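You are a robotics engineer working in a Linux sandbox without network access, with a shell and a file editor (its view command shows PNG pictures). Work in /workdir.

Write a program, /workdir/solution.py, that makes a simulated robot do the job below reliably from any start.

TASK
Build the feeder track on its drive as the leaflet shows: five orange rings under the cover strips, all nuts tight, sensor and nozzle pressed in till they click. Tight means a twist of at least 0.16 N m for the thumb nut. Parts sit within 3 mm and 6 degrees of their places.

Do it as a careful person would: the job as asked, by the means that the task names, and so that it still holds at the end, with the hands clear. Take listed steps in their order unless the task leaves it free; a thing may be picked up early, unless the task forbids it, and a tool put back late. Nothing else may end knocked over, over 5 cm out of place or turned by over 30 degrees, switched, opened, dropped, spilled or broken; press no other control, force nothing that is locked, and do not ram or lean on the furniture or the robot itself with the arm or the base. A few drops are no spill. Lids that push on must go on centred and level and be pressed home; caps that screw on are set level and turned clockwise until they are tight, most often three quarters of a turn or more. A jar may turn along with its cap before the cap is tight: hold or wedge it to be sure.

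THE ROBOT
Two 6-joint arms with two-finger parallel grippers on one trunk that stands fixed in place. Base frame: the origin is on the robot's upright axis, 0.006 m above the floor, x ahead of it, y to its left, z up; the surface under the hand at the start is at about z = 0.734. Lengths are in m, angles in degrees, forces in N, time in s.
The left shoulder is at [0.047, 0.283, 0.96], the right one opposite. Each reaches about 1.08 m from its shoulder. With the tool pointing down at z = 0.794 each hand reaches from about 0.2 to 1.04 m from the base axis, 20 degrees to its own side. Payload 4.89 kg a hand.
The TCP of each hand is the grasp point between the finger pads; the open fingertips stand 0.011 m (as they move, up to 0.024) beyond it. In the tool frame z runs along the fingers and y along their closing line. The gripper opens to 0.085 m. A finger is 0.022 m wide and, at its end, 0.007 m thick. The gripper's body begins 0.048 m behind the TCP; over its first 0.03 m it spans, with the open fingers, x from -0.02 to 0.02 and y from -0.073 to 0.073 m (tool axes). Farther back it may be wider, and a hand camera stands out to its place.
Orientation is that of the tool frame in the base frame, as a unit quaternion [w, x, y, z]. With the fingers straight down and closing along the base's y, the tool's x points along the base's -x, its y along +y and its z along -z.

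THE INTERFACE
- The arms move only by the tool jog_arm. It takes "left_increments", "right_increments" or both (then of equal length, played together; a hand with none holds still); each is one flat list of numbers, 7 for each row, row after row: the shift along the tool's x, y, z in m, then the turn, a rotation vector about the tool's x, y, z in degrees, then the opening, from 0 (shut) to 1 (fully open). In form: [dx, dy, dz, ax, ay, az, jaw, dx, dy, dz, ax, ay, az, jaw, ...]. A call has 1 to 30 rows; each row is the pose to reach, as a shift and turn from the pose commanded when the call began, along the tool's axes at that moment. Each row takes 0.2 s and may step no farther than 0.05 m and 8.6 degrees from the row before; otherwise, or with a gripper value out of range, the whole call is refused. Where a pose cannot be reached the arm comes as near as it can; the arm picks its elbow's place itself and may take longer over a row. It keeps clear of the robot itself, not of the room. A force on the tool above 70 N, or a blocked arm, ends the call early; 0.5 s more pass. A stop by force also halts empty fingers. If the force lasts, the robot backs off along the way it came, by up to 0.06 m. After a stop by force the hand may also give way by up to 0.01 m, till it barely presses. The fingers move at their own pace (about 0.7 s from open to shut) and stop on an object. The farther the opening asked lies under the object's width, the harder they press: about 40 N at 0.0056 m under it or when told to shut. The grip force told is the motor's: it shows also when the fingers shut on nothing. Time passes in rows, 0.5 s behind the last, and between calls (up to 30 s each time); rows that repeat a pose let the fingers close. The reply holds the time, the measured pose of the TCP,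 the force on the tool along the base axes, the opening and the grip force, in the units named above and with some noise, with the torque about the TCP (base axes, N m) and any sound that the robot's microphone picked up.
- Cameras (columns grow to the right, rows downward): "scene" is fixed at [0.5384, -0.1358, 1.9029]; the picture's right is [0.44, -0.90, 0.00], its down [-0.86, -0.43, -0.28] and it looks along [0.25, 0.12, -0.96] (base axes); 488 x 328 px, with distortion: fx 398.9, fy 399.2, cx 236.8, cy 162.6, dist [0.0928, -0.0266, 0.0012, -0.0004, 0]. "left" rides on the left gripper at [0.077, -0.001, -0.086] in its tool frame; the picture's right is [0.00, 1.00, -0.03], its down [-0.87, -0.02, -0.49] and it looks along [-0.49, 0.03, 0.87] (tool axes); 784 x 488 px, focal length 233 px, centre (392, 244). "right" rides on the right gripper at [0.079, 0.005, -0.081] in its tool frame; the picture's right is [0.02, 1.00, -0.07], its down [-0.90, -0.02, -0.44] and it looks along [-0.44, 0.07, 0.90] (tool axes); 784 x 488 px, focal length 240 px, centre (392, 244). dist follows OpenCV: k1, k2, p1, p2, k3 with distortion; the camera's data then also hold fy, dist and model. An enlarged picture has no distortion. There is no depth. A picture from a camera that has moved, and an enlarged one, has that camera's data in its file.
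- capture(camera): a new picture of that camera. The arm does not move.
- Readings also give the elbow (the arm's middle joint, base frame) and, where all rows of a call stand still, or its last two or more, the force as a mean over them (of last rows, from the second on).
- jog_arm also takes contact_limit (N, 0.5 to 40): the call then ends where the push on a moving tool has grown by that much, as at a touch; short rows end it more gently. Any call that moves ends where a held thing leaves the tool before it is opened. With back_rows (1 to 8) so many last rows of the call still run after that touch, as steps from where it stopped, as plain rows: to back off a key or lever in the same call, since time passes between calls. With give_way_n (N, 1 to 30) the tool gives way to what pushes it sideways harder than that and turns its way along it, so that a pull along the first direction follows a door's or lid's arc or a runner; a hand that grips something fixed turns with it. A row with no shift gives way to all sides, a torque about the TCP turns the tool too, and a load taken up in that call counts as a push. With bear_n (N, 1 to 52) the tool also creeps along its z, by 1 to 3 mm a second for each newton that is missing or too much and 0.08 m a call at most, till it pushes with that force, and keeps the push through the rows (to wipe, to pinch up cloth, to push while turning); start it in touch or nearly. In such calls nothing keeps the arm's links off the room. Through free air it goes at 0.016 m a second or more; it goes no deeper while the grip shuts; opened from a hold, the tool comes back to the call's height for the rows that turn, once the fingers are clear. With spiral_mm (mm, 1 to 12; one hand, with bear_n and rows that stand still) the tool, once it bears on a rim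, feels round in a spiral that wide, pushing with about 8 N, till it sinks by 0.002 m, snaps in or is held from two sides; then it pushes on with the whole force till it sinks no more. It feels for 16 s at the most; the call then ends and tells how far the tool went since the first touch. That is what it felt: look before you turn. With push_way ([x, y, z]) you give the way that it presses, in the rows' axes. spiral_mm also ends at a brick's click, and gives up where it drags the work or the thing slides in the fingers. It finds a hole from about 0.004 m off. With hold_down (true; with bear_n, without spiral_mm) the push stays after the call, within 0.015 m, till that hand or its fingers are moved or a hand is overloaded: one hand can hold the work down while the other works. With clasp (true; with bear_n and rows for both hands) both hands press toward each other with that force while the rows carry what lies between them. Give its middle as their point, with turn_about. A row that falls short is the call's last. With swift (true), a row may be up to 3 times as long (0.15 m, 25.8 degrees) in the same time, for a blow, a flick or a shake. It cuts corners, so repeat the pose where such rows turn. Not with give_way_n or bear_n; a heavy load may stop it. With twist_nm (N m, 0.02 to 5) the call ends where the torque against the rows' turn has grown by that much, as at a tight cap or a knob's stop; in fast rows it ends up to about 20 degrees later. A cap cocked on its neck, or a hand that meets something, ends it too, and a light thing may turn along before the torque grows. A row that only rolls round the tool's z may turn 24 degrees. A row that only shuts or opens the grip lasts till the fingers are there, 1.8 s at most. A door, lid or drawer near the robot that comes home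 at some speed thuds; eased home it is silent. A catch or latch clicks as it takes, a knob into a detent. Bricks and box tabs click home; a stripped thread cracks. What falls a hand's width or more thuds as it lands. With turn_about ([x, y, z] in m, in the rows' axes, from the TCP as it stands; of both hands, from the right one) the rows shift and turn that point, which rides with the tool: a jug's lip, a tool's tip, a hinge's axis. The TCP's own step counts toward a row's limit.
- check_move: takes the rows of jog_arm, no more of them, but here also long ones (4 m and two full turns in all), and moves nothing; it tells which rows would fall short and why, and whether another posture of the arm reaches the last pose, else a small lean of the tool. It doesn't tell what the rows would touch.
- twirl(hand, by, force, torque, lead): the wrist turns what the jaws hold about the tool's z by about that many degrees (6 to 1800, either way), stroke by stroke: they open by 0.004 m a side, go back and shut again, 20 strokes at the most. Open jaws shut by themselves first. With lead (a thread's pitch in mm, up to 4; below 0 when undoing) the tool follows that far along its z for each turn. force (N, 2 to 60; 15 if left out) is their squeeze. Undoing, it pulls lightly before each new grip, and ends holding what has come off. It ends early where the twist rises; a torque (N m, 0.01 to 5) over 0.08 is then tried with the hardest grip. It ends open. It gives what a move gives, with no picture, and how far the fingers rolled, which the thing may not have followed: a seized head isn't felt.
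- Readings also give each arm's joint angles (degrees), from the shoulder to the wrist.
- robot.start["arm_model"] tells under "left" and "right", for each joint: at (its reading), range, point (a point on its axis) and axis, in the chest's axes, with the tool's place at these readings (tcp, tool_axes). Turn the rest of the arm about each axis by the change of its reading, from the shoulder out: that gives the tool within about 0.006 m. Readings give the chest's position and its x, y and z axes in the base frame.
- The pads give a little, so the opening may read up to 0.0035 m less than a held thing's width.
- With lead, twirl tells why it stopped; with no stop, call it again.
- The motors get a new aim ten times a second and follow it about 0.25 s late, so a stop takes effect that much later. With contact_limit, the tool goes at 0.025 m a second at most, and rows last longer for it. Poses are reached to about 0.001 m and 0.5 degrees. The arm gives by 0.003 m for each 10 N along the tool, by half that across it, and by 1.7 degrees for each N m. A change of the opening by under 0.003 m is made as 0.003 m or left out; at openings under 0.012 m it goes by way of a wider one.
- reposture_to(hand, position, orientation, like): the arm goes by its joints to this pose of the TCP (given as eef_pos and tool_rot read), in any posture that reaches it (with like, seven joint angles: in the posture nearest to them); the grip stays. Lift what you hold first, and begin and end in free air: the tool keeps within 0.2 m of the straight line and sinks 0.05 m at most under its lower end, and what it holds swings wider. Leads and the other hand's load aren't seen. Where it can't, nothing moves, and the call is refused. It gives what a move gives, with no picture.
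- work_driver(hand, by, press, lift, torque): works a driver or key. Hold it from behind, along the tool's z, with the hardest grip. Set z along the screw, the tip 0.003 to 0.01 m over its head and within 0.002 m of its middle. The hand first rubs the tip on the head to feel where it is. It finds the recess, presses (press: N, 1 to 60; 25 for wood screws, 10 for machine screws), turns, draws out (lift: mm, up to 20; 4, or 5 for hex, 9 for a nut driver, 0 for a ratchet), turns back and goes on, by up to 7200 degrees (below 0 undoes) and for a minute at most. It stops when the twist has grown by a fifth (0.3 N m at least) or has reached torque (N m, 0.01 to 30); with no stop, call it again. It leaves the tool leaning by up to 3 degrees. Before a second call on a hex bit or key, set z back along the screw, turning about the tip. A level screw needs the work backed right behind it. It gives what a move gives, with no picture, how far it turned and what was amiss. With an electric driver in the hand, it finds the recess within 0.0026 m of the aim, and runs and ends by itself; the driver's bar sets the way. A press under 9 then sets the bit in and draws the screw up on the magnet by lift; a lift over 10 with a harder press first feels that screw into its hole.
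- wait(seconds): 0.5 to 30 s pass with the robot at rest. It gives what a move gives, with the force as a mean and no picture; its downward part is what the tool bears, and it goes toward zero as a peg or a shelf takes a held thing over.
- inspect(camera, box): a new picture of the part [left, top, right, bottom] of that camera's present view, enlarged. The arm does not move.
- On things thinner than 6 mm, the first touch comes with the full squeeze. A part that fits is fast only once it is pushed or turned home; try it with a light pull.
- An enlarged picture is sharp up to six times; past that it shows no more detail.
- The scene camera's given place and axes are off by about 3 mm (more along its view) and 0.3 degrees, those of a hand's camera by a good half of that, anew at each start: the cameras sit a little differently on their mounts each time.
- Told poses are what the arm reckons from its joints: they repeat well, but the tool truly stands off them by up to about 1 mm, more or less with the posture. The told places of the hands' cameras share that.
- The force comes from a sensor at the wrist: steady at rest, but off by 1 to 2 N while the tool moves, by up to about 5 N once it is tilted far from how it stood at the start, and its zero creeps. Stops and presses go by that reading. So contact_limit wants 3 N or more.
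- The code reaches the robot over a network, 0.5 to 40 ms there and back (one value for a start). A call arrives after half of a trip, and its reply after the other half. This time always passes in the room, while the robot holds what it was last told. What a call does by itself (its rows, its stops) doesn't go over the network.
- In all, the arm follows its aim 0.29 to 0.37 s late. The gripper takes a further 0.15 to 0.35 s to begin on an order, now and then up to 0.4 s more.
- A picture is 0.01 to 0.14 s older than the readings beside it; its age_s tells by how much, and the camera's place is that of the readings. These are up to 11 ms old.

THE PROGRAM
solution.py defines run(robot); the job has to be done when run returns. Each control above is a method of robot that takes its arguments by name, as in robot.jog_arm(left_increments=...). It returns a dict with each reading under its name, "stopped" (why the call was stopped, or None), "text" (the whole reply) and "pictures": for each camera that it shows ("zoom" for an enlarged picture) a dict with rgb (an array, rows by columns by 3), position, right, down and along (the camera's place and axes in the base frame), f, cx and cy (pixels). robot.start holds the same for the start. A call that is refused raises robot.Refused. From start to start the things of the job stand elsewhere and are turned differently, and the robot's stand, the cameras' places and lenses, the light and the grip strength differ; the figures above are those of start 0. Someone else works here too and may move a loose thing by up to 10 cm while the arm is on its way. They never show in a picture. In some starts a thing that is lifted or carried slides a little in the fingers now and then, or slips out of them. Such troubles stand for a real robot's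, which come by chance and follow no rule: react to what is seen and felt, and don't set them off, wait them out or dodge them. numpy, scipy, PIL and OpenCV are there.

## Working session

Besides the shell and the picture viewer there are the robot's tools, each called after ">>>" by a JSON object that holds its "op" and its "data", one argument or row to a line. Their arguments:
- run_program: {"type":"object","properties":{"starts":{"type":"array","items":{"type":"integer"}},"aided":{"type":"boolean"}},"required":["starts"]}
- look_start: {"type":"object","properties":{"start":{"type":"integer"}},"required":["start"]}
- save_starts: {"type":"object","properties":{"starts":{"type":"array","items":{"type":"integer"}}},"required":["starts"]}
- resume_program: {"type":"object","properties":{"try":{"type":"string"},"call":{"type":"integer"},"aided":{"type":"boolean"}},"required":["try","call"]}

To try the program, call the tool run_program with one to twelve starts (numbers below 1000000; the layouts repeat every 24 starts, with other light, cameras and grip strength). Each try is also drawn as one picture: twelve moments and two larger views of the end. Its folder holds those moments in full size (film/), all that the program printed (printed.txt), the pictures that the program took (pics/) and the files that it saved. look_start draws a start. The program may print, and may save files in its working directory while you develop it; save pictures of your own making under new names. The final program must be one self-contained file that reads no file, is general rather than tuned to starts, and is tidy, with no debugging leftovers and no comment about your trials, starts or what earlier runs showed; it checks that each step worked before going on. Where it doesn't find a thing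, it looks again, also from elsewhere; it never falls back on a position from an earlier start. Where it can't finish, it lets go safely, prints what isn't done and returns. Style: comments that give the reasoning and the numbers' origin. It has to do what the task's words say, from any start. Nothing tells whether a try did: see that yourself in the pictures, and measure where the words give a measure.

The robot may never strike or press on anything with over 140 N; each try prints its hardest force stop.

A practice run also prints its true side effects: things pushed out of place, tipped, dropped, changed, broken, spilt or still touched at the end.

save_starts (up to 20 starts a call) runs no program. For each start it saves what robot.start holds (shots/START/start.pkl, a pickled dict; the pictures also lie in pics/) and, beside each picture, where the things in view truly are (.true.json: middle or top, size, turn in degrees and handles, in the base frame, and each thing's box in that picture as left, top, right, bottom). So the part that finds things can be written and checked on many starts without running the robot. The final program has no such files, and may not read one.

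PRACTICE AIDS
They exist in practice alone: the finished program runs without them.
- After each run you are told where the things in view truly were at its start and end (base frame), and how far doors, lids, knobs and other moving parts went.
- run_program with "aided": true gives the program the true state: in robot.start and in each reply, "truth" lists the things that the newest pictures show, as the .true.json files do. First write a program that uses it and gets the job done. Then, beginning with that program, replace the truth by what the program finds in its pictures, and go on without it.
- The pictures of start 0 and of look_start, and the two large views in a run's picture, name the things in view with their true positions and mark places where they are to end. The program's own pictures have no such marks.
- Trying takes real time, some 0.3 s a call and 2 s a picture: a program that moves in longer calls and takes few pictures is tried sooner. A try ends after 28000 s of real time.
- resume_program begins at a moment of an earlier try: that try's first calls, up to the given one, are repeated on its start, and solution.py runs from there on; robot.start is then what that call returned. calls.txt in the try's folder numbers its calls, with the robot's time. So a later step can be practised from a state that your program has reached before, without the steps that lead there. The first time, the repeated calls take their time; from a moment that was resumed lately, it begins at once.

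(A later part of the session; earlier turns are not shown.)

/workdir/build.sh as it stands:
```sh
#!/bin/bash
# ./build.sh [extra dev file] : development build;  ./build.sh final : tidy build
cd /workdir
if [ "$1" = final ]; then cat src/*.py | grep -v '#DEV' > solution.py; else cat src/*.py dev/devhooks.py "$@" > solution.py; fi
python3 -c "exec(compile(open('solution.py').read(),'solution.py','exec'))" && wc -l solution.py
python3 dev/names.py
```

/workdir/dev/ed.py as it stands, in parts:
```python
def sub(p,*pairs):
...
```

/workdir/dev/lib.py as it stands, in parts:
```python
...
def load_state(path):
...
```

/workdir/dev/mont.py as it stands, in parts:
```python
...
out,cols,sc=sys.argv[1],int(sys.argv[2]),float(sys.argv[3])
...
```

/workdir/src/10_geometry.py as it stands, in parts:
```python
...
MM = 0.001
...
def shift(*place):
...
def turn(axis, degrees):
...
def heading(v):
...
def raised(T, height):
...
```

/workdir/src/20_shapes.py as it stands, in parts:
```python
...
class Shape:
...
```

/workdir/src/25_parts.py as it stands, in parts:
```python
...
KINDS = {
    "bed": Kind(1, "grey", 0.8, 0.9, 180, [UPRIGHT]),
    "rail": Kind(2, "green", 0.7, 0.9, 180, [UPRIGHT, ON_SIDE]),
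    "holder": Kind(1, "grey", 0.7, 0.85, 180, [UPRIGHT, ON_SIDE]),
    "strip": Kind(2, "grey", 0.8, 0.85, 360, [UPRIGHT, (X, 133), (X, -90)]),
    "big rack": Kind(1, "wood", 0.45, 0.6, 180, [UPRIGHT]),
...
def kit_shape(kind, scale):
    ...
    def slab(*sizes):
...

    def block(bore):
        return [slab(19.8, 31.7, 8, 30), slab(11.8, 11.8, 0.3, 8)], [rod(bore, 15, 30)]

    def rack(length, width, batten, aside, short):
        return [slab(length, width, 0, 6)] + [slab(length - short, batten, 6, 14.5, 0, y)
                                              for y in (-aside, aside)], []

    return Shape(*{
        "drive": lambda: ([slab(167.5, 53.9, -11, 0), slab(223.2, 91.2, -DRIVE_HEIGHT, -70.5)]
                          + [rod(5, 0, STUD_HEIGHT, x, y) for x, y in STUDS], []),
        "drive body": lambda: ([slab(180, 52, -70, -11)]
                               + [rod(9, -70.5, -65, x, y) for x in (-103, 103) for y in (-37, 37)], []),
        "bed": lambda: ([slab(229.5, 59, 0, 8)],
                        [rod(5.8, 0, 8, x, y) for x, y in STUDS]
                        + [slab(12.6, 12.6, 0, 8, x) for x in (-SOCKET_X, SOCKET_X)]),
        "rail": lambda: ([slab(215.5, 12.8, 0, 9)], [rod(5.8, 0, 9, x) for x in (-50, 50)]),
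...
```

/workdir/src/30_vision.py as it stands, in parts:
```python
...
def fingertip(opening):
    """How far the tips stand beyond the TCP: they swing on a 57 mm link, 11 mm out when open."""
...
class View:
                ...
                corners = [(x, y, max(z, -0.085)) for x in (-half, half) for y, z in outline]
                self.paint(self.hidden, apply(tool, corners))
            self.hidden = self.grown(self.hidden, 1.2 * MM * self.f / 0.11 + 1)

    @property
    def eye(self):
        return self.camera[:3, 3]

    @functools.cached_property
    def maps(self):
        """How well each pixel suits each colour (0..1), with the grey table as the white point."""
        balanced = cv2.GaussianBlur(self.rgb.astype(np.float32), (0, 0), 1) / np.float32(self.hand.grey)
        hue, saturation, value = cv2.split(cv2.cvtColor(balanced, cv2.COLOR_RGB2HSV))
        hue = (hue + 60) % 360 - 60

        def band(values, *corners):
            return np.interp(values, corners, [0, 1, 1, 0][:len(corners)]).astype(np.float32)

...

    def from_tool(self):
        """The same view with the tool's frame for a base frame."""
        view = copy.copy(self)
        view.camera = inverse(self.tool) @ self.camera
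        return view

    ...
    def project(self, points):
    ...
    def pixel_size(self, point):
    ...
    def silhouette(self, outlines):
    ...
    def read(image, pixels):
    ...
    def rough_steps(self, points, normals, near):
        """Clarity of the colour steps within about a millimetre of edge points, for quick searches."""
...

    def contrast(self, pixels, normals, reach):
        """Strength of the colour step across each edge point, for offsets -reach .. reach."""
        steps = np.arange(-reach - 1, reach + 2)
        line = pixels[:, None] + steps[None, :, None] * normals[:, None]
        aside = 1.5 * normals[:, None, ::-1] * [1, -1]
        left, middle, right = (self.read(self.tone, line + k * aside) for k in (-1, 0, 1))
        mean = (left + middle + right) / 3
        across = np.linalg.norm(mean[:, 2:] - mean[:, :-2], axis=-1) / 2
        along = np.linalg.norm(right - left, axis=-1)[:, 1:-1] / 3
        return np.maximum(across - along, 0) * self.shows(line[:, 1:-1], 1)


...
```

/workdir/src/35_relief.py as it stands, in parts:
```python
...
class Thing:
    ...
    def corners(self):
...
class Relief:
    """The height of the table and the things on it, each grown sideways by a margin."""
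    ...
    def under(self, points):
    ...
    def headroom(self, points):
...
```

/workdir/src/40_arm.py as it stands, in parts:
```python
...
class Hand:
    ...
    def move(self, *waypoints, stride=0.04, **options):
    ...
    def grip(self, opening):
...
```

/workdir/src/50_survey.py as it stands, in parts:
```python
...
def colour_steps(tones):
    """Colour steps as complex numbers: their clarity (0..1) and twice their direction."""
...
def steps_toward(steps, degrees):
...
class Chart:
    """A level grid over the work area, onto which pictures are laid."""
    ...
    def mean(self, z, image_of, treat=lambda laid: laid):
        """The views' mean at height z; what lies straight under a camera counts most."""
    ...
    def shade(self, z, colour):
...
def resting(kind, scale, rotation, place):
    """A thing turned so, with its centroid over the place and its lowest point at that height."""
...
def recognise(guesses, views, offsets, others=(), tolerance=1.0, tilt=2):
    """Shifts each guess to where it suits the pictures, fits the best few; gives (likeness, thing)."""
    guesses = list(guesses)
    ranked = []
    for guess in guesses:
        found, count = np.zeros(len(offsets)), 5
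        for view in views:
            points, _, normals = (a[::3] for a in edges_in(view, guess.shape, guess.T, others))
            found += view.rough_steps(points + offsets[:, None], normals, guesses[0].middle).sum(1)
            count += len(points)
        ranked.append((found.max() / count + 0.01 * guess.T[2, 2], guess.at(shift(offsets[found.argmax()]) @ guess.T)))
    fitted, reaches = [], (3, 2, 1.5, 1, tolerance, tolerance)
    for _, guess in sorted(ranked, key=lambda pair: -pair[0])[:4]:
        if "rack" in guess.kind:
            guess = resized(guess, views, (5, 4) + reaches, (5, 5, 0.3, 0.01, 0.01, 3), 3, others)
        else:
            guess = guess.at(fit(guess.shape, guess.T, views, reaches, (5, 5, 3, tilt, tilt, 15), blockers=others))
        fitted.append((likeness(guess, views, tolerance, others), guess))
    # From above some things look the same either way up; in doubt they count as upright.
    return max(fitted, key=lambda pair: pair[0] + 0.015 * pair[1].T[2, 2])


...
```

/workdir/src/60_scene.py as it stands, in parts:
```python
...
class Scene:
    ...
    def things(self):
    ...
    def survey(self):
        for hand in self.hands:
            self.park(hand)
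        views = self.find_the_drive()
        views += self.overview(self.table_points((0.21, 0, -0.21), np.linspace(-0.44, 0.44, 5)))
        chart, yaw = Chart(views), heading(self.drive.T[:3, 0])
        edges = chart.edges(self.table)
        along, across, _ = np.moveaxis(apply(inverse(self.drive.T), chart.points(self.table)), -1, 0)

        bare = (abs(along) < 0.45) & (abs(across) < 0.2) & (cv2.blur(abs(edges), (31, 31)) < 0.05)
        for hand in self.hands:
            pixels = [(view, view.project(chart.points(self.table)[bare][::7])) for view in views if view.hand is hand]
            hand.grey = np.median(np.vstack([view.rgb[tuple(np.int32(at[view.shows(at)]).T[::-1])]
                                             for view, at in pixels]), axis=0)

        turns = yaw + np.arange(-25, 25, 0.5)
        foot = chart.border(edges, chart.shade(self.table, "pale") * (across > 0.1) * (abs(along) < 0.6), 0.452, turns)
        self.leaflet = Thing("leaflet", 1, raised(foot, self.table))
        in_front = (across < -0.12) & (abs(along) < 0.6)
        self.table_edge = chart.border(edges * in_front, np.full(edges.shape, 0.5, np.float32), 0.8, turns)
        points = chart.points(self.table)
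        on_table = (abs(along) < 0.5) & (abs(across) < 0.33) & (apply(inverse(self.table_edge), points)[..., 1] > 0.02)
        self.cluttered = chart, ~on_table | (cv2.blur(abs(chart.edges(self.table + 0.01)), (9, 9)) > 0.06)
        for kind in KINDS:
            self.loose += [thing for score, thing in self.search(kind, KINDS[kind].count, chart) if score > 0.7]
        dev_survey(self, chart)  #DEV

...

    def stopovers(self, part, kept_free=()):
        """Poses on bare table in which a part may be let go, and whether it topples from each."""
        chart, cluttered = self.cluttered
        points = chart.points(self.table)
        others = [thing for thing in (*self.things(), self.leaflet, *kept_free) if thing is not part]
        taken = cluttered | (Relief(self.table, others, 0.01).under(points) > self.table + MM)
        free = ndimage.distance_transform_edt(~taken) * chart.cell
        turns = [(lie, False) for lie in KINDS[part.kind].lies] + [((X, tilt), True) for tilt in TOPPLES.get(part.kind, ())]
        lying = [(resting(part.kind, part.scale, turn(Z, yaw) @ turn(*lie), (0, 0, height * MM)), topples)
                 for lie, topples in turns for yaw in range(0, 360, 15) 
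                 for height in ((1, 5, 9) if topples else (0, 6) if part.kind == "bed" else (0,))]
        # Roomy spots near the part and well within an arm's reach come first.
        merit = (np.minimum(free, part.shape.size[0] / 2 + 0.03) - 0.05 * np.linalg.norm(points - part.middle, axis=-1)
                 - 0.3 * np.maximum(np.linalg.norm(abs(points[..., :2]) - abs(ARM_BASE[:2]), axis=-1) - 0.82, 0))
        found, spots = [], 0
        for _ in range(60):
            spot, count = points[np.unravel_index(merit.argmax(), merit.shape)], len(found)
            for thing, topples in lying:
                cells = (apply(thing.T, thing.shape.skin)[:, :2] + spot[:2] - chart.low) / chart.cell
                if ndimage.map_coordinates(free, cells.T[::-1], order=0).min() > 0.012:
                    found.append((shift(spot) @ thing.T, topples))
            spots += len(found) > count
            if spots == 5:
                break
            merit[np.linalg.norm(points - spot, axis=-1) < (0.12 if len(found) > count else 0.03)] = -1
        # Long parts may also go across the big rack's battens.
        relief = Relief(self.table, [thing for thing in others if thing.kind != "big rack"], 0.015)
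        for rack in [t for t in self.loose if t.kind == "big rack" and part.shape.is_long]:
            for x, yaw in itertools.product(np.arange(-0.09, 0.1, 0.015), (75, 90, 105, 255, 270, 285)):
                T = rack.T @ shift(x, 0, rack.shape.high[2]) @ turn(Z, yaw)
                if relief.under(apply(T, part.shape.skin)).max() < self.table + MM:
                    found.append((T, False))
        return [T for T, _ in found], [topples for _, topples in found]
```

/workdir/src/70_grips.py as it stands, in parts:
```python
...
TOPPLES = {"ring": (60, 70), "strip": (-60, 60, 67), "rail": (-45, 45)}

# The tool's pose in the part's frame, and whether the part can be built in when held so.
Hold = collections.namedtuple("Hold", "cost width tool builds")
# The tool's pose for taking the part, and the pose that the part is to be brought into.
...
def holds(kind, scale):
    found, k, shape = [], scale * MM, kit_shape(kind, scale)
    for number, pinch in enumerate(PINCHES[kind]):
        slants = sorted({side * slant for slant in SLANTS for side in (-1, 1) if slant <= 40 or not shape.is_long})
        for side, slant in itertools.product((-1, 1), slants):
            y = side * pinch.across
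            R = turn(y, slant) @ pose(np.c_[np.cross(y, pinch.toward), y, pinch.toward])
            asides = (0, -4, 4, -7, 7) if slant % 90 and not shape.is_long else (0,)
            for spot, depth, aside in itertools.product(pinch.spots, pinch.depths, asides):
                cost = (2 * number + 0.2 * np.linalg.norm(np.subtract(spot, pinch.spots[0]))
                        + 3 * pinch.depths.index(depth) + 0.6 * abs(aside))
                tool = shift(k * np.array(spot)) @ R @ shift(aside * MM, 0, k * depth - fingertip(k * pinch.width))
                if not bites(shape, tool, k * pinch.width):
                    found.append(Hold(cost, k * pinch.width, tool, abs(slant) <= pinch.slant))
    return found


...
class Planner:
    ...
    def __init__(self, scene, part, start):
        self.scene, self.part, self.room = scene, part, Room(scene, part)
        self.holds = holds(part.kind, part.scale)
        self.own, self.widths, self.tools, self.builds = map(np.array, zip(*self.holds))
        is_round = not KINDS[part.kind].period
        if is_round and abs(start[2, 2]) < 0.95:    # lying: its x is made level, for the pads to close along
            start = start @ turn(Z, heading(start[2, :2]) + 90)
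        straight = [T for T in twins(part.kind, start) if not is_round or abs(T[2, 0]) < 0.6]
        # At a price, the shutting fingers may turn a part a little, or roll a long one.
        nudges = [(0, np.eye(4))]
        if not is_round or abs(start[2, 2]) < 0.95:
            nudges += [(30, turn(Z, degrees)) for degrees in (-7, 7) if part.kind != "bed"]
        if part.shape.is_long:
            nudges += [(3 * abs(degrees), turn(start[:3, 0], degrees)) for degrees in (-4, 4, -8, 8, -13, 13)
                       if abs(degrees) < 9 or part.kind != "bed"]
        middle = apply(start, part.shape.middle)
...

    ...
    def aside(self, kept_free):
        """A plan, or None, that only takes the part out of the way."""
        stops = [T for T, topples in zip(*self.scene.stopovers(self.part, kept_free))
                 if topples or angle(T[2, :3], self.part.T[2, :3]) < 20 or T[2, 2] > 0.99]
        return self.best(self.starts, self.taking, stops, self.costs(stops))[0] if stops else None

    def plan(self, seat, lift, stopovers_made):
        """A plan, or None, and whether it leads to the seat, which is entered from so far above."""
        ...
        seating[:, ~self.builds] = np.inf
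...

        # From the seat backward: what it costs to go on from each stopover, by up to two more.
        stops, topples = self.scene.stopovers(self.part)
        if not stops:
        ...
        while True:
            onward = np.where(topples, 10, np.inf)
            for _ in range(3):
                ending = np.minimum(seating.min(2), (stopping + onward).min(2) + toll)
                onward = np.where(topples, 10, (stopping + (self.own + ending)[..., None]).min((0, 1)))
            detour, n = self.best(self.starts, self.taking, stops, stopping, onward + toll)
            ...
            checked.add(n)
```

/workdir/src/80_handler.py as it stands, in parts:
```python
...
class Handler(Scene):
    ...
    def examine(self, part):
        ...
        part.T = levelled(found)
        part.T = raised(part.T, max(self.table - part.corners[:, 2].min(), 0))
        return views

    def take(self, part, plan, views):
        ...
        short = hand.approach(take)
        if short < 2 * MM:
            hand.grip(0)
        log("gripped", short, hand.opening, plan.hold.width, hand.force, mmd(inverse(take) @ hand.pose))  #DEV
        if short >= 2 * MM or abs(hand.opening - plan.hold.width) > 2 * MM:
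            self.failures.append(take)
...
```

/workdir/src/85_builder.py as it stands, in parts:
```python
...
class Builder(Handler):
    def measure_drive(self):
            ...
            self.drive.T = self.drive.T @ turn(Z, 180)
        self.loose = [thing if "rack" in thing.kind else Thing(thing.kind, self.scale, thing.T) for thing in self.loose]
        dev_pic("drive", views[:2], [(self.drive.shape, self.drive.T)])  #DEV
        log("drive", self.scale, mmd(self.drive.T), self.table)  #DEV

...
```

```bash
cd /workdir && grep -n "\.maps\|\.tone\|rough_steps\|step_maps" src/*.py dev/devhooks.py | cut -c1-150; dev/lg 022_start54 70 150 | cut -c1-190
```

```text
src/30_vision.py:41:        self.tone = cv2.GaussianBlur(np.sqrt(self.rgb.astype(np.float32) + 10) * 22, (0, 0), 0.8)
src/30_vision.py:42:        self.hidden, self.step_maps = np.zeros(self.rgb.shape[:2], np.uint8), {}
src/30_vision.py:121:    def rough_steps(self, points, normals, near):
src/30_vision.py:124:        if shrink not in self.step_maps:
src/30_vision.py:125:            steps = colour_steps(cv2.blur(self.tone, (shrink, shrink))[::shrink, ::shrink])
src/30_vision.py:126:            self.step_maps[shrink] = np.array([cv2.blur(cv2.dilate(steps_toward(steps, degrees), None), (3, 3))
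src/30_vision.py:130:        return self.step_maps[shrink][ways, at[..., 1], at[..., 0]]
src/30_vision.py:137:        left, middle, right = (self.read(self.tone, line + k * aside) for k in (-1, 0, 1))
src/30_vision.py:243:        soft = cv2.GaussianBlur(view.tone.mean(-1), (0, 0), 2.5)
src/50_survey.py:67:            self.kept[level] = np.complex64(self.mean(z, lambda view: view.tone, colour_steps))
src/50_survey.py:71:        return np.float32(self.mean(z, lambda view: view.maps[colour]).real)
src/50_survey.py:161:        shades = [view.maps[colour][view.silhouette(points) > view.hidden] for view in views]
src/50_survey.py:212:            found += view.rough_steps(points + offsets[:, None], normals, guesses[0].middle).sum(1)
src/85_builder.py:34:                vote += view.read(view.maps["red"] - view.maps["blue"], pixels)[0] @ np.sign(facing[:, 0])
70  labels 98.2971
70  drive 0.963 [874.11 110.52 818.1 ][0. 0. -80.66] 0.743
70  === step 0 bed
74  examine bed [0.9554] [-0.5 -0.1 -0.1] tilt 0.3 err [0. -0.2 0.2] tilt 0
74  plan left True 0.0009 0.0 0.0035
76  hover 0.9295 err [0.1 -0.3 0.2] tilt 0
79  gripped 0.0025 0.0643 0.0568 [0. -0.3 0.4] [-0.1 0.33 -2.5 ][-0.48 -0.05 0.18]
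79  TROUBLE the fingers did not get hold of the part
80  === step 0 bed
84  examine bed [0.9522] [0.1 0. 0.3] tilt 0.1 err [0.1 -0.2 0.5] tilt 0
84  plan left True 0.001 0.0 0.0035
86  hover 0.9238 err [0.2 -0.2 0.5] tilt 0
89  gripped 0.0024 0.0643 0.0568 [-0.4 -0.6 0.7] [0.45 -0.19 -2.35][0.34 -0.13 -0.02]
89  TROUBLE the fingers did not get hold of the part
90  === step 0 bed
94  examine bed [0.9528] [0.1 -0.1 0.1] tilt 0.2 err [0.3 -0.3 0.5] tilt 0
94  plan left True 4.0009 0.0 0.0035
96  hover 0.93 err [0.4 -0.2 0.4] tilt 0
100  gripped 0.0024 0.0643 0.0568 [-0.1 -0.7 0.1] [-0.7 0.31 -2.29][-0.23 -0.11 -0.07]
100  TROUBLE the fingers did not get hold of the part
101  === step 0 bed
105  examine bed [0.9524] [-0.4 -0.2 0.1] tilt 0.1 err [-0. -0.3 0.6] tilt 0
105  plan left True 4.0013 0.0 0.0035
107  hover 0.9161 err [0.1 -0.3 0.4] tilt 0
109  gripped 0.0022 0.0643 0.0568 [-1.1 -1.1 3. ] [-0.33 -0.48 -2.07][0.32 0.03 0.11]
109  TROUBLE the fingers did not get hold of the part
110  === step 0 bed
114  examine bed [0.9538] [0.2 -0. -0. ] tilt 0.3 err [0.3 -0.3 0.4] tilt 0
114  plan left True 8.001 0.0 0.0035
116  hover 0.9289 err [0.1 -0.3 0.4] tilt 0
121  gripped 0.002 0.057 0.0568 [0.2 0.4 6.5] [-0.1 1.58 -4.29][-0.59 0.18 0.07]
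126  track 0.6739 [0.15 0.17 0.05][0. 0. 0.03]
128  load 0.8894 0.8894 [0.01 0.04 -0.03] [0.6 -0.1 0.1] err [0.1 -0.6 0.2] tilt 1
131  down 0.3605 [-0.8 0.8 1.5] True
132  down 0.3605 [-0.4 0.5 0.3] True
132  lowered 0.3605 [-0.07 -0.22] [-0.2 -0.9 -2.1]
134  === step 0 bed
138  examine bed [0.8946] [0.3 0.3 0.2] tilt 0.3 err [-0.4 -0.3 -0.8] tilt 0
138  misfit 0.5513 0.4357 0.2126
138  === step 1 rail 1
142  examine rail [0.8996] [0.2 -0.4 0.8] tilt 0.4 err [-0.1 0.2 -0.8] tilt 0
142  plan left True 1.6272 0.0 0.0035
144  hover 0.8719 err [-0.2 0.1 -0.8] tilt 0
147  gripped 0.0005 0.0125 0.0123 [-0.6 -0.5 0.3] [-0.29 -0.14 -0.44][-0.02 0.16 -0.3 ]
```

```bash
cd /workdir && grep -n "=== step\|TROUBLE\|DROP" runs/022_start54/log.txt | cut -c1-90 | sed -n 10,50p
```

```text
51:[134 1260s] === step 0 bed
54:[138 1265s] === step 1 rail 1
63:[159 1299s] === step 1 rail 1
66:[163 1304s] === step 2 rail 2
76:[188 1343s] === step 2 rail 2
79:[192 1348s] === step 3 stop block
89:[214 1388s] === step 3 stop block
92:[218 1394s] === step 4 ring 1
99:[237 1424s] === step 4 ring 1
107:[261 1464s] === step 4 ring 1
110:[267 1475s] === step 5 ring 2
117:[283 1502s] === step 5 ring 2
126:[310 1556s] === step 5 ring 2
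129:[316 1567s] === step 6 ring 3
136:[332 1595s] === step 6 ring 3
145:[356 1646s] === step 6 ring 3
148:[360 1651s] === step 7 ring 4
155:[376 1678s] === step 7 ring 4
160:[389 1695s] DROP stopped in row 6 (left hand): the held thing left the tool; the comma
161:[389 1695s] TROUBLE a part slipped out of the fingers
164:[398 1707s] === step 7 ring 4
166:[404 1774s] TROUBLE no hand can get at the part
167:[405 1786s] === step 7 ring 4
174:[421 1814s] === step 7 ring 4
183:[444 1861s] === step 7 ring 4
186:[448 1866s] === step 8 ring 5
188:[452 1929s] TROUBLE no hand can get at the part
189:[453 1939s] === step 8 ring 5
191:[457 2004s] TROUBLE no hand can get at the part
192:[458 2015s] === step 8 ring 5
194:[462 2077s] TROUBLE no hand can get at the part
195:[463 2087s] === step 8 ring 5
197:[467 2153s] TROUBLE no hand can get at the part
198:[468 2163s] === step 8 ring 5
200:[472 2227s] TROUBLE no hand can get at the part
201:[473 2238s] === step 8 ring 5
203:[477 2298s] TROUBLE no hand can get at the part
204:[478 2308s] === step 8 ring 5
206:[482 2369s] TROUBLE no hand can get at the part
207:[483 2379s] === step 8 ring 5
209:[487 2442s] TROUBLE no hand can get at the part
```

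```bash
cd /workdir && grep -E "^(7[5-9]|8[7-9]|9[7-9]|100|10[89]|11[7-9]|12[01]) " runs/022_start54/replies.txt | cut -c1-520; dev/lg 022_start54 376 404 | cut -c1-190; dev/lg 022_start58 200 345 "examine|TROUBLE|plan|put|DROP|look_for|shove" | cut -c1-170
```

```text
75 jog_arm {} | time: 228.5; left_eef_pos: [0.9032, 0.412, 0.8035]; left_tool_rot: [0.0, 0.633, 0.774, -0.001]; left_contact_force: [0.4, -0.1, -0.7]; left_moment: [0.05, 0.04, 0.02]; left_grip_width: 0.0643; left_finger_force: 0.1; left joints allow a turn about the tool's z of: [80.0, -260.0]
77 jog_arm {} | time: 230.8; left_eef_pos: [0.903, 0.4117, 0.7931]; left_tool_rot: [-0.001, 0.633, 0.774, -0.002]; left_contact_force: [-0.3, -0.2, -0.2]; left_moment: [0.04, -0.04, 0.02]; left_grip_width: 0.0643; left_finger_force: 0.0; left joints allow a turn about the tool's z of: [80.0, -260.0]
78 jog_arm {'contact_limit': 4} | time: 233.4; left_eef_pos: [0.9031, 0.4117, 0.7741]; left_tool_rot: [0.002, 0.633, 0.774, 0.001]; left_contact_force: [0.2, -0.6, 0.8]; left_moment: [0.1, 0.08, 0.02]; left_grip_width: 0.0643; left_finger_force: 0.0; left joints allow a turn about the tool's z of: [80.0, -260.0]; stopped in row 9 (left hand): the force on the tool changed by as much as was asked; the commanded pose now lies on the row's line, as far along as the tool got
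79 jog_arm {'contact_limit': 4} | time: 235.1; left_eef_pos: [0.9034, 0.4117, 0.7739]; left_tool_rot: [0.003, 0.634, 0.774, 0.003]; left_contact_force: [0.0, -0.3, 0.4]; left_moment: [0.06, 0.04, 0.02]; left_grip_width: 0.0643; left_finger_force: 0.2; left joints allow a turn about the tool's z of: [80.0, -260.0]; stopped in row 4 (left hand): the force on the tool changed by as much as was asked; the commanded pose now lies on the row's line, as far along as the tool got
87 jog_arm {} | time: 251.5; left_eef_pos: [0.9032, 0.4117, 0.7932]; left_tool_rot: [-0.001, 0.775, -0.632, -0.001]; left_contact_force: [-0.3, -0.4, -0.3]; left_moment: [0.08, -0.05, 0.01]; left_grip_width: 0.0643; left_finger_force: 0.1; left joints allow a turn about the tool's z of: [260.0, -80.0]
88 jog_arm {'contact_limit': 4} | time: 254.1; left_eef_pos: [0.9031, 0.4114, 0.7742]; left_tool_rot: [-0.001, 0.775, -0.632, -0.001]; left_contact_force: [-0.5, -0.6, 0.9]; left_moment: [0.12, -0.02, 0.02]; left_grip_width: 0.0643; left_finger_force: 0.0; left joints allow a turn about the tool's z of: [260.0, -80.0]; stopped in row 9 (left hand): the force on the tool changed by as much as was asked; the commanded pose now lies on the row's line, as far along as the tool got
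89 jog_arm {'contact_limit': 4} | time: 255.9; left_eef_pos: [0.9035, 0.4114, 0.774]; left_tool_rot: [-0.003, 0.775, -0.632, 0.001]; left_contact_force: [-0.4, -0.6, 0.7]; left_moment: [0.09, -0.02, 0.02]; left_grip_width: 0.0643; left_finger_force: 0.1; left joints allow a turn about the tool's z of: [260.0, -80.0]; stopped in row 4 (left hand): the force on the tool changed by as much as was asked; the commanded pose now lies on the row's line, as far along as the tool got
97 jog_arm {} | time: 272.1; left_eef_pos: [0.9035, 0.4125, 0.7942]; left_tool_rot: [0.001, 0.632, 0.775, 0.001]; left_contact_force: [0.0, -0.6, 0.0]; left_moment: [0.11, -0.01, 0.03]; left_grip_width: 0.0643; left_finger_force: 0.1; left joints allow a turn about the tool's z of: [80.0, -260.0]
98 jog_arm {} | time: 273.7; left_eef_pos: [0.9029, 0.4115, 0.7934]; left_tool_rot: [0.001, 0.632, 0.775, 0.001]; left_contact_force: [0.0, -0.2, -0.1]; left_moment: [0.04, 0.0, 0.01]; left_grip_width: 0.0643; left_finger_force: 0.0; left joints allow a turn about the tool's z of: [80.0, -260.0]
99 jog_arm {'contact_limit': 4} | time: 276.6; left_eef_pos: [0.9039, 0.4111, 0.7737]; left_tool_rot: [0.003, 0.632, 0.775, 0.004]; left_contact_force: [-0.4, -0.9, 0.8]; left_moment: [0.15, -0.04, 0.02]; left_grip_width: 0.0643; left_finger_force: 0.1; left joints allow a turn about the tool's z of: [80.0, -260.0]; stopped in row 9 (left hand): the force on the tool changed by as much as was asked; the commanded pose now lies on the row's line, as far along as the tool got
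100 jog_arm {'contact_limit': 4} | time: 278.6; left_eef_pos: [0.9038, 0.4112, 0.7739]; left_tool_rot: [0.002, 0.632, 0.775, 0.001]; left_contact_force: [-0.1, -0.7, 0.1]; left_moment: [0.14, -0.07, 0.02]; left_grip_width: 0.0643; left_finger_force: 0.8; left joints allow a turn about the tool's z of: [80.0, -260.0]; stopped in row 4 (left hand): the force on the tool changed by as much as was asked; the commanded pose now lies on the row's line, as far along as the tool got
108 jog_arm {} | time: 294.9; left_eef_pos: [0.903, 0.4114, 0.7933]; left_tool_rot: [0.0, 0.774, -0.633, 0.001]; left_contact_force: [0.2, -0.5, -0.1]; left_moment: [0.09, 0.03, 0.01]; left_grip_width: 0.0643; left_finger_force: 0.1; left joints allow a turn about the tool's z of: [260.0, -80.0]
109 jog_arm {'contact_limit': 4} | time: 297.7; left_eef_pos: [0.9035, 0.4121, 0.7737]; left_tool_rot: [-0.002, 0.774, -0.633, 0.002]; left_contact_force: [-1.1, -1.1, 3.0]; left_moment: [0.22, -0.17, 0.01]; left_grip_width: 0.0643; left_finger_force: 0.6; left joints allow a turn about the tool's z of: [260.0, -80.0]
117 jog_arm {} | time: 313.4; left_eef_pos: [0.9035, 0.4116, 0.7945]; left_tool_rot: [0.001, 0.631, 0.775, 0.0]; left_contact_force: [-0.1, -0.6, -0.3]; left_moment: [0.09, -0.03, 0.02]; left_grip_width: 0.0643; left_finger_force: 0.0; left joints allow a turn about the tool's z of: [80.0, -260.0]
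118 jog_arm {} | time: 315.1; left_eef_pos: [0.9028, 0.412, 0.7935]; left_tool_rot: [0.001, 0.635, 0.773, -0.001]; left_contact_force: [-0.2, -0.8, -0.6]; left_moment: [0.12, -0.03, 0.01]; left_grip_width: 0.0643; left_finger_force: 0.0; left joints allow a turn about the tool's z of: [80.0, -260.0]
119 jog_arm {'contact_limit': 4} | time: 318.0; left_eef_pos: [0.9032, 0.4119, 0.7737]; left_tool_rot: [0.002, 0.635, 0.773, 0.002]; left_contact_force: [0.0, -0.8, 0.0]; left_moment: [0.12, 0.01, 0.01]; left_grip_width: 0.0643; left_finger_force: 0.0; left joints allow a turn about the tool's z of: [80.0, -260.0]; stopped in row 9 (left hand): the force on the tool changed by as much as was asked; the commanded pose now lies on the row's line, as far along as the tool got
120 jog_arm {'contact_limit': 4} | time: 319.7; left_eef_pos: [0.9032, 0.4117, 0.7736]; left_tool_rot: [0.002, 0.633, 0.774, 0.001]; left_contact_force: [0.0, -1.9, 3.2]; left_moment: [0.18, -0.05, 0.0]; left_grip_width: 0.0643; left_finger_force: 0.4; left joints allow a turn about the tool's z of: [80.0, -260.0]
121 jog_arm {} | time: 322.1; left_eef_pos: [0.9047, 0.4119, 0.7759]; left_tool_rot: [0.002, 0.633, 0.774, 0.005]; left_contact_force: [0.2, 0.4, 6.5]; left_mean force: [1.12, -0.28, 5.78]; left_moment: [0.08, -0.31, 0.01]; left_grip_width: 0.057; left_finger_force: 42.3; left joints allow a turn about the tool's z of: [80.0, -260.0]
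376  === step 7 ring 4
380  examine ring [0.9088] [0.1 0. 0.5] tilt 0.0 err [0.5 -0.2 0.5] tilt 0
380  plan left True 2.601 0.0 0.0035
383  hover 0.8487 err [-0.1 -0.7 0.4] tilt 0
387  gripped 0.0005 0.0314 0.0307 [-0.6 -1.4 0.3] [0.33 -0.32 0.07][-0.16 -0.32 0.16]
389  DROP stopped in row 6 (left hand): the held thing left the tool; the commanded pose is now the measured one [0.8234 0.1285 0.868 ]
389  TROUBLE a part slipped out of the fingers
398  found ring [1.03]
398  look_for ring 1.0285 [0.7662 0.1036 0.749 ] from [0.8234 0.1285 0.743 ] err [0.2 -0.4 2. ] tilt 180
398  === step 7 ring 4
404  examine ring [0.9018] [-0.1 0.4 -2.5] tilt 179.1 err [0.1 -0. -0.5] tilt 180
404  TROUBLE no hand can get at the part
226  examine ring [0.912] [-0.1 -0.1 0.1] tilt 0.6 err [-0.6 -0.3 0.5] tilt 0
232  examine ring [0.8949] [0.7 0.4 -1.8] tilt 0.2 err [-0.4 -0.7 0.5] tilt 0
232  TROUBLE no hand can get at the part
238  examine ring [0.9157] [0.7 0.6 -2.6] tilt 0.8 err [0.3 -0. 0.1] tilt 0
238  TROUBLE no hand can get at the part
243  examine ring [0.916] [0.8 1. -0.6] tilt 0.7 err [-0.2 0.9 0.5] tilt 0
243  plan right False 27.6004 0.0 0.0
252  DROP stopped in row 10 (right hand): the held thing left the tool; the commanded pose is now the measured one [0.7406 -0.0016 0.7755]
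252  TROUBLE a part slipped out of the fingers
262  look_for ring 1.0288 [0.7385 -0.0039 0.7418] from [0.7406 -0.0016 0.7367] err [-1.5 0.1 1.8] tilt 0
266  examine ring [0.8898] [1.3 0. -1.5] tilt 0.3 err [-0.2 0.1 0.3] tilt 0
266  plan left True 2.6004 0.0 0.0014
287  examine ring [0.923] [-0.2 0.3 -0.2] tilt 0.5 err [0. 0.8 0.2] tilt 0
292  examine ring [0.9273] [1. 0.4 -1. ] tilt 0.3 err [-0.4 0.2 0.3] tilt 0
292  plan right False 25.0004 0.0 0.0
301  put down 0.0005 [758. -28. 736.67][0. 0. 0.]
307  examine ring [0.9196] [-0. 0.1 -0.7] tilt 0.4 err [0.1 0.1 0.2] tilt 0
307  plan left True 0.0004 0.0 0.0014
330  examine ring [0.9247] [-0.8 0.5 0.2] tilt 0.1 err [0.2 0.7 0.5] tilt 0
335  examine ring [0.8417] [-0. 0.3 -0.3] tilt 0.7 err [-0.4 -0.5 0.2] tilt 0
335  TROUBLE no hand can get at the part
341  examine ring [0.9155] [-0.1 0. 0.2] tilt 0.4 err [0.2 -0. 0.3] tilt 0
341  TROUBLE no hand can get at the part
```

```bash
cd /workdir && python3 - <<'EOF'
exec(open('/workdir/dev/lib.py').read())
for run,n in (('022_start54',70),('022_start58',331),('022_start56',0),('021_start8',0),('021_start3',0)):
    f=[p for p in sorted(glob.glob(f'runs/{run}/state_*')) if int(p[-8:-4])>=n][0]; sc=load_state(f); print(f,sc.scale,sc.table)
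    for t in sc.loose:
        if t.kind in ('ring','bed','rail') or 'rack' in t.kind: print('  ',t.kind,t.scale,np.round(t.T[:3,3],4),round(heading(t.T[:3,0])),'low',round((t.corners[:,2].min()-sc.table)*1000,1),'top',round((t.corners[:,2].max()-sc.table)*1000,1))
EOF
grep -h "SLID" runs/02[12]_*/log.txt | cut -c1-150; python3 dev/mont.py /tmp/a.png 2 0.9 runs/022_start54/map.png runs/022_start54/d0076_hover_bed.jpg
```

```text
runs/022_start54/state_0070.pkl 0.963 0.7429804081014459
   bed 0.963 [0.9035 0.4119 0.7565] 102 low 12.7 top 22.1
   rail 0.963 [0.8188 0.3817 0.7551] 104 low 11.3 top 21.5
   rail 0.963 [0.7522 0.4058 0.7558] 81 low 12.0 top 22.3
   big rack 0.9881 [0.7837 0.4023 0.7411] 179 low -1.9 top 12.4
   ring rack 1.0406 [ 0.907  -0.1705  0.7399] 94 low -3.1 top 12.0
   ring 0.963 [ 0.9058 -0.171   0.7567] 0 low 13.5 top 20.5
   ring 0.963 [ 0.902  -0.1163  0.7569] 0 low 13.7 top 20.7
   ring 0.963 [ 0.9131 -0.2794  0.7554] 0 low 12.2 top 19.3
   ring 0.963 [ 0.9008 -0.065   0.7573] 0 low 14.0 top 21.3
   ring 0.963 [ 0.9141 -0.2239  0.7574] 0 low 13.9 top 21.5
runs/022_start58/state_0336.pkl 1.0699 0.7366669113160076
   big rack 1.0492 [0.8248 0.39   0.7329] 177 low -3.8 top 11.5
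   ring rack 0.9975 [ 0.8746 -0.1636  0.7416] 92 low 4.9 top 19.4
   ring 1.0699 [ 0.8636 -0.0995  0.7495] 0 low 12.8 top 20.2
   ring 1.0699 [ 0.8813 -0.155   0.7494] 0 low 12.8 top 20.2
runs/022_start56/state_0060.pkl 0.9767 0.7335507946140192
   bed 0.9767 [0.8288 0.6076 0.7449] 102 low 10.3 top 20.2
   rail 0.9767 [0.6982 0.5879 0.746 ] 111 low 12.4 top 21.4
   rail 0.9767 [0.7568 0.5851 0.7457] 112 low 12.0 top 21.1
   big rack 1.0407 [0.7283 0.585  0.7361] 20 low 2.5 top 17.6
   ring rack 0.9647 [ 0.8458 -0.0301  0.7331] 114 low -0.4 top 13.5
   ring 0.9767 [ 0.8706 -0.0723  0.7475] 0 low 13.8 top 20.9
   ring 0.9767 [0.8247 0.0092 0.7449] 0 low 11.1 top 18.3
   ring 0.9767 [ 0.8475 -0.0299  0.7474] 0 low 13.7 top 20.7
   ring 0.9767 [ 0.8889 -0.1203  0.7479] 0 low 14.0 top 21.3
   ring 0.9767 [0.8042 0.0621 0.7462] 0 low 12.5 top 19.6
runs/021_start8/state_0059.pkl 0.9793 0.7343058881144775
   bed 0.9793 [0.8295 0.6089 0.7478] 102 low 11.3 top 23.5
   rail 0.9793 [0.6998 0.5875 0.7485] 111 low 14.0 top 23.3
   rail 0.9793 [0.7579 0.5857 0.7484] 112 low 13.8 top 23.2
   big rack 1.0431 [0.7292 0.5861 0.7354] 20 low 1.1 top 16.2
   ring rack 0.9677 [ 0.8462 -0.0299  0.7324] 114 low -1.9 top 12.1
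   ring 0.9793 [ 0.889  -0.1198  0.7481] 0 low 13.5 top 20.8
   ring 0.9793 [0.825  0.0083 0.7487] 0 low 14.0 top 21.4
   ring 0.9793 [0.8042 0.0617 0.7496] 0 low 15.0 top 22.4
   ring 0.9793 [ 0.871  -0.0722  0.7496] 0 low 15.1 top 22.3
   ring 0.9793 [ 0.8474 -0.0298  0.7494] 0 low 14.7 top 22.3
runs/021_start3/state_0060.pkl 0.9616 0.747031257281767
   bed 0.9616 [0.9926 0.0729 0.7605] 84 low 12.6 top 22.0
   rail 0.9616 [0.8754 0.0854 0.7602] 84 low 12.5 top 22.4
   rail 0.9616 [0.9214 0.0805 0.7604] 84 low 13.1 top 22.3
   big rack 1.121 [0.9153 0.0812 0.7453] 174 low -1.8 top 14.5
   ring rack 0.9639 [ 0.8166 -0.4281  0.7469] 78 low -0.1 top 13.8
   ring 0.9616 [ 0.8336 -0.3481  0.7604] 0 low 13.1 top 20.3
   ring 0.9616 [ 0.8238 -0.3936  0.7601] 0 low 12.5 top 20.1
   ring 0.9616 [ 0.7945 -0.5293  0.7598] 0 low 12.4 top 19.8
   ring 0.9616 [ 0.8142 -0.4386  0.7604] 1 low 12.7 top 20.6
   ring 0.9616 [ 0.8043 -0.4841  0.7598] 0 low 12.7 top 19.6
[165 245s]   SLID 0.8195 [-0.41 -0.    5.25] [ 0.1  0.4 -0.1] err [ 1.9 -0.1 -0.3] tilt 0
[271 355s]   SLID 0.693 [-1.2  -0.05  1.16] [-0.2 -0.6  0. ] err [ 0.5 -0.4 -0.2] tilt 1
[294 381s]   SLID 0.6822 [-1.13 -0.01  1.76] [-0.1 -7.2 -0. ] err [ 0.5  0.1 -0.1] tilt 6
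[315 407s]   SLID 0.6354 [-1.26  0.01  1.69] [-0.1 -1.3  0. ] err [ 0.3  1.3 -1.2] tilt 0
[355 452s]   SLID 0.6718 [-1.3  -0.03  1.09] [-0.3 -0.6  0.1] err [ 0.6  0.7 -0.1] tilt 16
[425 535s]   SLID 0.6463 [-1.17  0.11 -0.25] [-0.1  2.3  0.2] err [1.2 0.4 0.5] tilt 131
[85 1312s] load SLID 0.8007 0.5144 [-3.62  0.06  1.72] [-0.2  0.1  0.2] err [ 0.  -0.1  0.1] tilt 1
```

View /tmp/a.png

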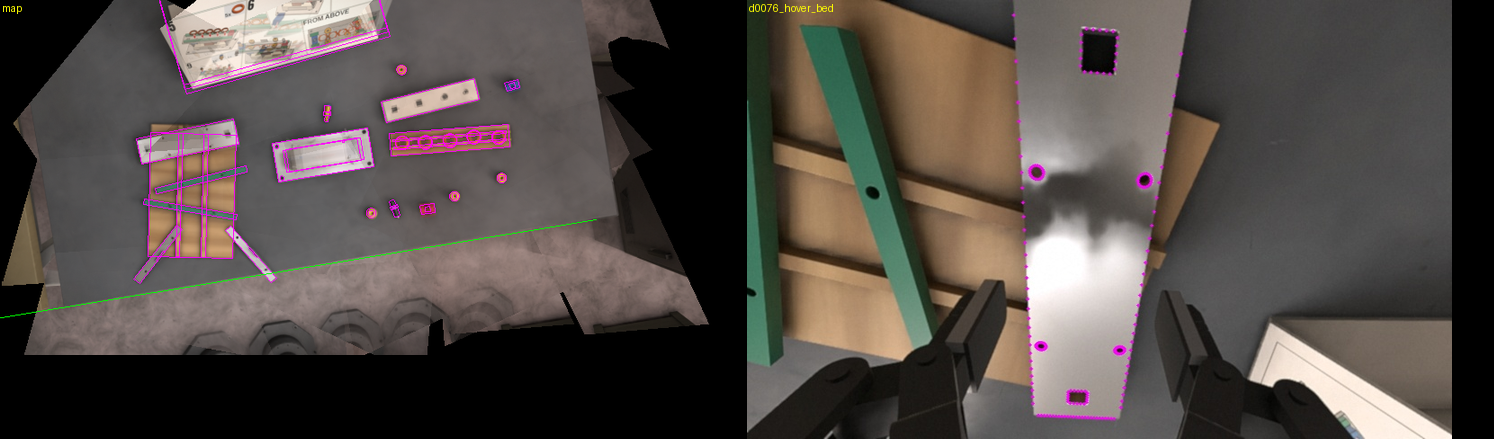

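```bash
cd /workdir && python3 - <<'EOF'
exec(open('/workdir/dev/ed.py').read())
sub('src/30_vision.py',
("self.hidden, self.step_maps = np.zeros(self.rgb.shape[:2], np.uint8), {}","self.hidden = np.zeros(self.rgb.shape[:2], np.uint8)"),
(("    @functools.cached_property\n    def maps","    def from_tool"),
'''    def shade(self, colour, where=...):
        """How well the pixels suit a colour (0..1), with the grey table as the white point."""
        balanced = np.float32(cv2.GaussianBlur(self.rgb, (0, 0), 1)[where]) / np.float32(self.hand.grey)
        if not balanced.size:
            return np.zeros(0)
        hsv = cv2.cvtColor(balanced.reshape(1, -1, 3), cv2.COLOR_RGB2HSV).reshape(balanced.shape)
        hue, saturation, value = hsv[..., 0] - 360 * (hsv[..., 0] > 300), hsv[..., 1], hsv[..., 2]

        def band(values, *corners):
            return np.interp(values, corners, [0, 1, 1, 0][:len(corners)]).astype(np.float32)

        return {"red": lambda: band(hue, -30, -18, 9, 16) * band(saturation, 0.25, 0.45),
                "orange": lambda: band(hue, 8, 16, 32, 40) * band(saturation, 0.35, 0.75),
                "wood": lambda: band(hue, 10, 18, 40, 50) * band(saturation, 0.12, 0.28),
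                "brass": lambda: (band(hue, 29, 38, 60, 72) * band(saturation + (hue - 38) / 50, 0.3, 0.6)
                                  * band(saturation, 0.1, 0.22)),
                "green": lambda: band(hue, 120, 140, 175, 190) * band(saturation, 0.12, 0.28),
                "blue": lambda: band(hue, 190, 205, 235, 250) * band(saturation, 0.25, 0.45),
                "grey": lambda: 1 - band(saturation, 0.15, 0.3),
                "pale": lambda: (1 - band(saturation, 0.2, 0.35)) * band(value, 1.1, 1.35),
                "dark": lambda: (1 - band(saturation, 0.25, 0.45)) * (1 - band(value, 0.45, 0.85))}[colour]()

'''),
(("    def rough_steps(","    def contrast("),
'''    def step_finder(self, corners):
        """For quick searches in a box: a function that tells the clarity of the colour steps
        within about a millimetre of edge points."""
        shrink, pixels = int(np.ceil(0.6 * MM / self.pixel_size(corners.mean(0)))), self.project(corners)
        low = np.clip(pixels.min(0) - 15, 0, self.size - 30).astype(int)
        high = np.clip(pixels.max(0) + 15, low + 30, self.size).astype(int)
        tone = cv2.blur(self.tone[low[1]:high[1], low[0]:high[0]], (shrink, shrink))
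        steps = colour_steps(tone[::shrink, ::shrink])
        maps = np.array([cv2.blur(cv2.dilate(steps_toward(steps, degrees), None), (3, 3))
                         for degrees in range(0, 180, 15)])

        def clarity(points, normals):
            ways = np.round(np.degrees(np.arctan2(normals[:, 1], normals[:, 0])) / 15).astype(int) % 12
            at = ((np.clip(self.project(points) + shrink / 2, low, high - 1) - low) / shrink).astype(int)
            return maps[ways, at[..., 1], at[..., 0]]

        return clarity

'''))
sub('src/50_survey.py',
("lambda view: view.maps[colour]","lambda view: view.shade(colour)"),
("view.maps[colour][view.silhouette(points) > view.hidden]","view.shade(colour, view.silhouette(points) > view.hidden)"),
('''    ranked = []
    for guess in guesses:
        found, count = np.zeros(len(offsets)), 5
        for view in views:''','''    corners = np.vstack([guess.corners for guess in guesses])
    corners = np.array(list(itertools.product(*zip(corners.min(0) + offsets.min(0), corners.max(0) + offsets.max(0)))))
    finders, ranked = [view.step_finder(corners) for view in views], []
    for guess in guesses:
        found, count = np.zeros(len(offsets)), 5
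        for view, clarity in zip(views, finders):'''),
("view.rough_steps(points + offsets[:, None], normals, guesses[0].middle)","clarity(points + offsets[:, None], normals)"))
sub('src/85_builder.py',
('view.maps["red"] - view.maps["blue"]','view.shade("red") - view.shade("blue")'),
('''        self.loose = [thing if "rack" in thing.kind else Thing(thing.kind, self.scale, thing.T) for thing in self.loose]
''','''        self.loose = [thing.at(raised(thing.T, self.table - thing.T[2, 3])) if "rack" in thing.kind
                      else Thing(thing.kind, self.scale, thing.T) for thing in self.loose]
'''))
sub('src/25_parts.py',
(("    def rack(length","    return Shape(*{"),
'''    def rack(length, width, batten, aside, short):      # its height is the same at any size
        board, top = 6 / scale, 13.7 / scale
        return [slab(length, width, 0, board)] + [slab(length - short, batten, board, top, 0, y)
                                                  for y in (-aside, aside)], []

'''))
sub('src/60_scene.py',
("self.cluttered = chart, ~on_table","self.cluttered = Chart([]), ~on_table"),
(("    def stopovers(self","        # Roomy spots"),
'''    def stopovers(self, part, kept_free=()):
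        """Poses on bare table in which a part may be let go, and how far (mm) it topples down from each."""
        chart, cluttered = self.cluttered
        points = chart.points(self.table)
        others = [thing for thing in (*self.things(), self.leaflet, *kept_free) if thing is not part]
        taken = cluttered | (Relief(self.table, others, 0.01).under(points) > self.table + MM)
        free = ndimage.distance_transform_edt(~taken) * chart.cell
        ways = [(lie, height, 0) for lie in KINDS[part.kind].lies for height in ((0, 6) if part.kind == "bed" else (0,))]
        ways += [((X, tilt), fall, fall) for tilt in TOPPLES.get(part.kind, ()) for fall in (1, 5, 9, 18, 30)]
        lying = [(resting(part.kind, part.scale, turn(Z, yaw) @ turn(*lie), (0, 0, height * MM)), fall)
                 for lie, height, fall in ways for yaw in range(0, 360, 15)]
'''),
("for thing, topples in lying:","for thing, fall in lying:"),
("found.append((shift(spot) @ thing.T, topples))","found.append((shift(spot) @ thing.T, fall))"),
("found.append((T, False))","found.append((T, 0))"),
("[topples for _, topples in found]","np.array([fall for _, fall in found])"))
sub('src/70_grips.py',
("stops, topples = self.scene.stopovers(self.part)","stops, falls = self.scene.stopovers(self.part)"),
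("onward = np.where(topples, 10, np.inf)","onward = np.where(falls, 10 + falls, np.inf)"),
("onward = np.where(topples, 10, (stopping","onward = np.where(falls, onward, (stopping"),
("for T, topples in zip(*self.scene.stopovers(self.part, kept_free))\n                 if topples or","for T, fall in zip(*self.scene.stopovers(self.part, kept_free))\n                 if 0 < fall < 10 or"),
("asides = (0, -4, 4, -7, 7) if","asides = (0, -4, 4, -7, 7, -9, 9) if"),
("+ 3 * pinch.depths.index(depth) + 0.6 * abs(aside))","+ 3 * pinch.depths.index(depth) + 0.6 * abs(aside) + 8 * (abs(aside) > 7))"),
("# The tool's pose in the part's frame, and whether the part can be built in when held so.\nHold = collections.namedtuple(\"Hold\", \"cost width tool builds\")",
 "# The tool's pose in the part's frame, whether the part can be built in when held so, and by how\n# much the fingers may come short of that pose and still hold it.\nHold = collections.namedtuple(\"Hold\", \"cost width tool builds spare\")"),
("found.append(Hold(cost, k * pinch.width, tool, abs(slant) <= pinch.slant))","spare = k * (depth - min(pinch.depths) + 2)\n                    found.append(Hold(cost, k * pinch.width, tool, abs(slant) <= pinch.slant, spare))"),
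("self.own, self.widths, self.tools, self.builds = map","self.own, self.widths, self.tools, self.builds, _ = map"))
sub('src/80_handler.py',
('''        if short < 2 * MM:
            hand.grip(0)
''','''        if short < plan.hold.spare:
            if short > 1.2 * MM:    # the tips stand on something, and they swing forward as they shut
                hand.move(raised(hand.pose, fingertip(plan.hold.width) - fingertip(hand.opening) + 0.5 * MM))
            hand.grip(0)
'''),
("if short >= 2 * MM or abs(","if short >= plan.hold.spare or abs("),
('''        part.T = raised(part.T, max(self.table - part.corners[:, 2].min(), 0))
''','''        sunk = -Relief(self.table, [thing for thing in self.loose if "rack" in thing.kind], 0).headroom(part.corners)
        part.T = raised(part.T, max(self.table - part.corners[:, 2].min(), sunk if sunk < 2.5 * MM else 0, 0))
'''))
EOF
./build.sh dev/t_run.py dev/guard.py; python3 dev/mem.py | head -16
```

```text
2270 solution.py
start 82 MB peak 82 now 0 s
19 views (488, 784, 3) 210 MB peak 210 now 0 s
drive 281 MB peak 210 now 4 s
bed found bed [1.06] 289 MB peak 238 now 8 s
rail found rail [1.05, 0.99] 297 MB peak 238 now 10 s
holder found holder [1.1] 303 MB peak 255 now 14 s
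strip found strip [1.08, 0.98] 317 MB peak 285 now 26 s
big rack found big rack [1.18] 324 MB peak 283 now 32 s
ring rack found ring rack [1.11] 324 MB peak 283 now 37 s
stop found stop [1.12] 324 MB peak 284 now 38 s
air found air [1.05] 325 MB peak 284 now 40 s
ring found ring [1.02, 1.02, 1.02, 1.01, 1.0] 325 MB peak 284 now 40 s
nut found nut [1.01, 1.0, 1.0, 0.92] 325 MB peak 284 now 44 s
nozzle found nozzle [0.83] 326 MB peak 284 now 51 s
sensor found sensor [0.95] 326 MB peak 284 now 55 s
freed 326 MB peak 284 now 55 s
```

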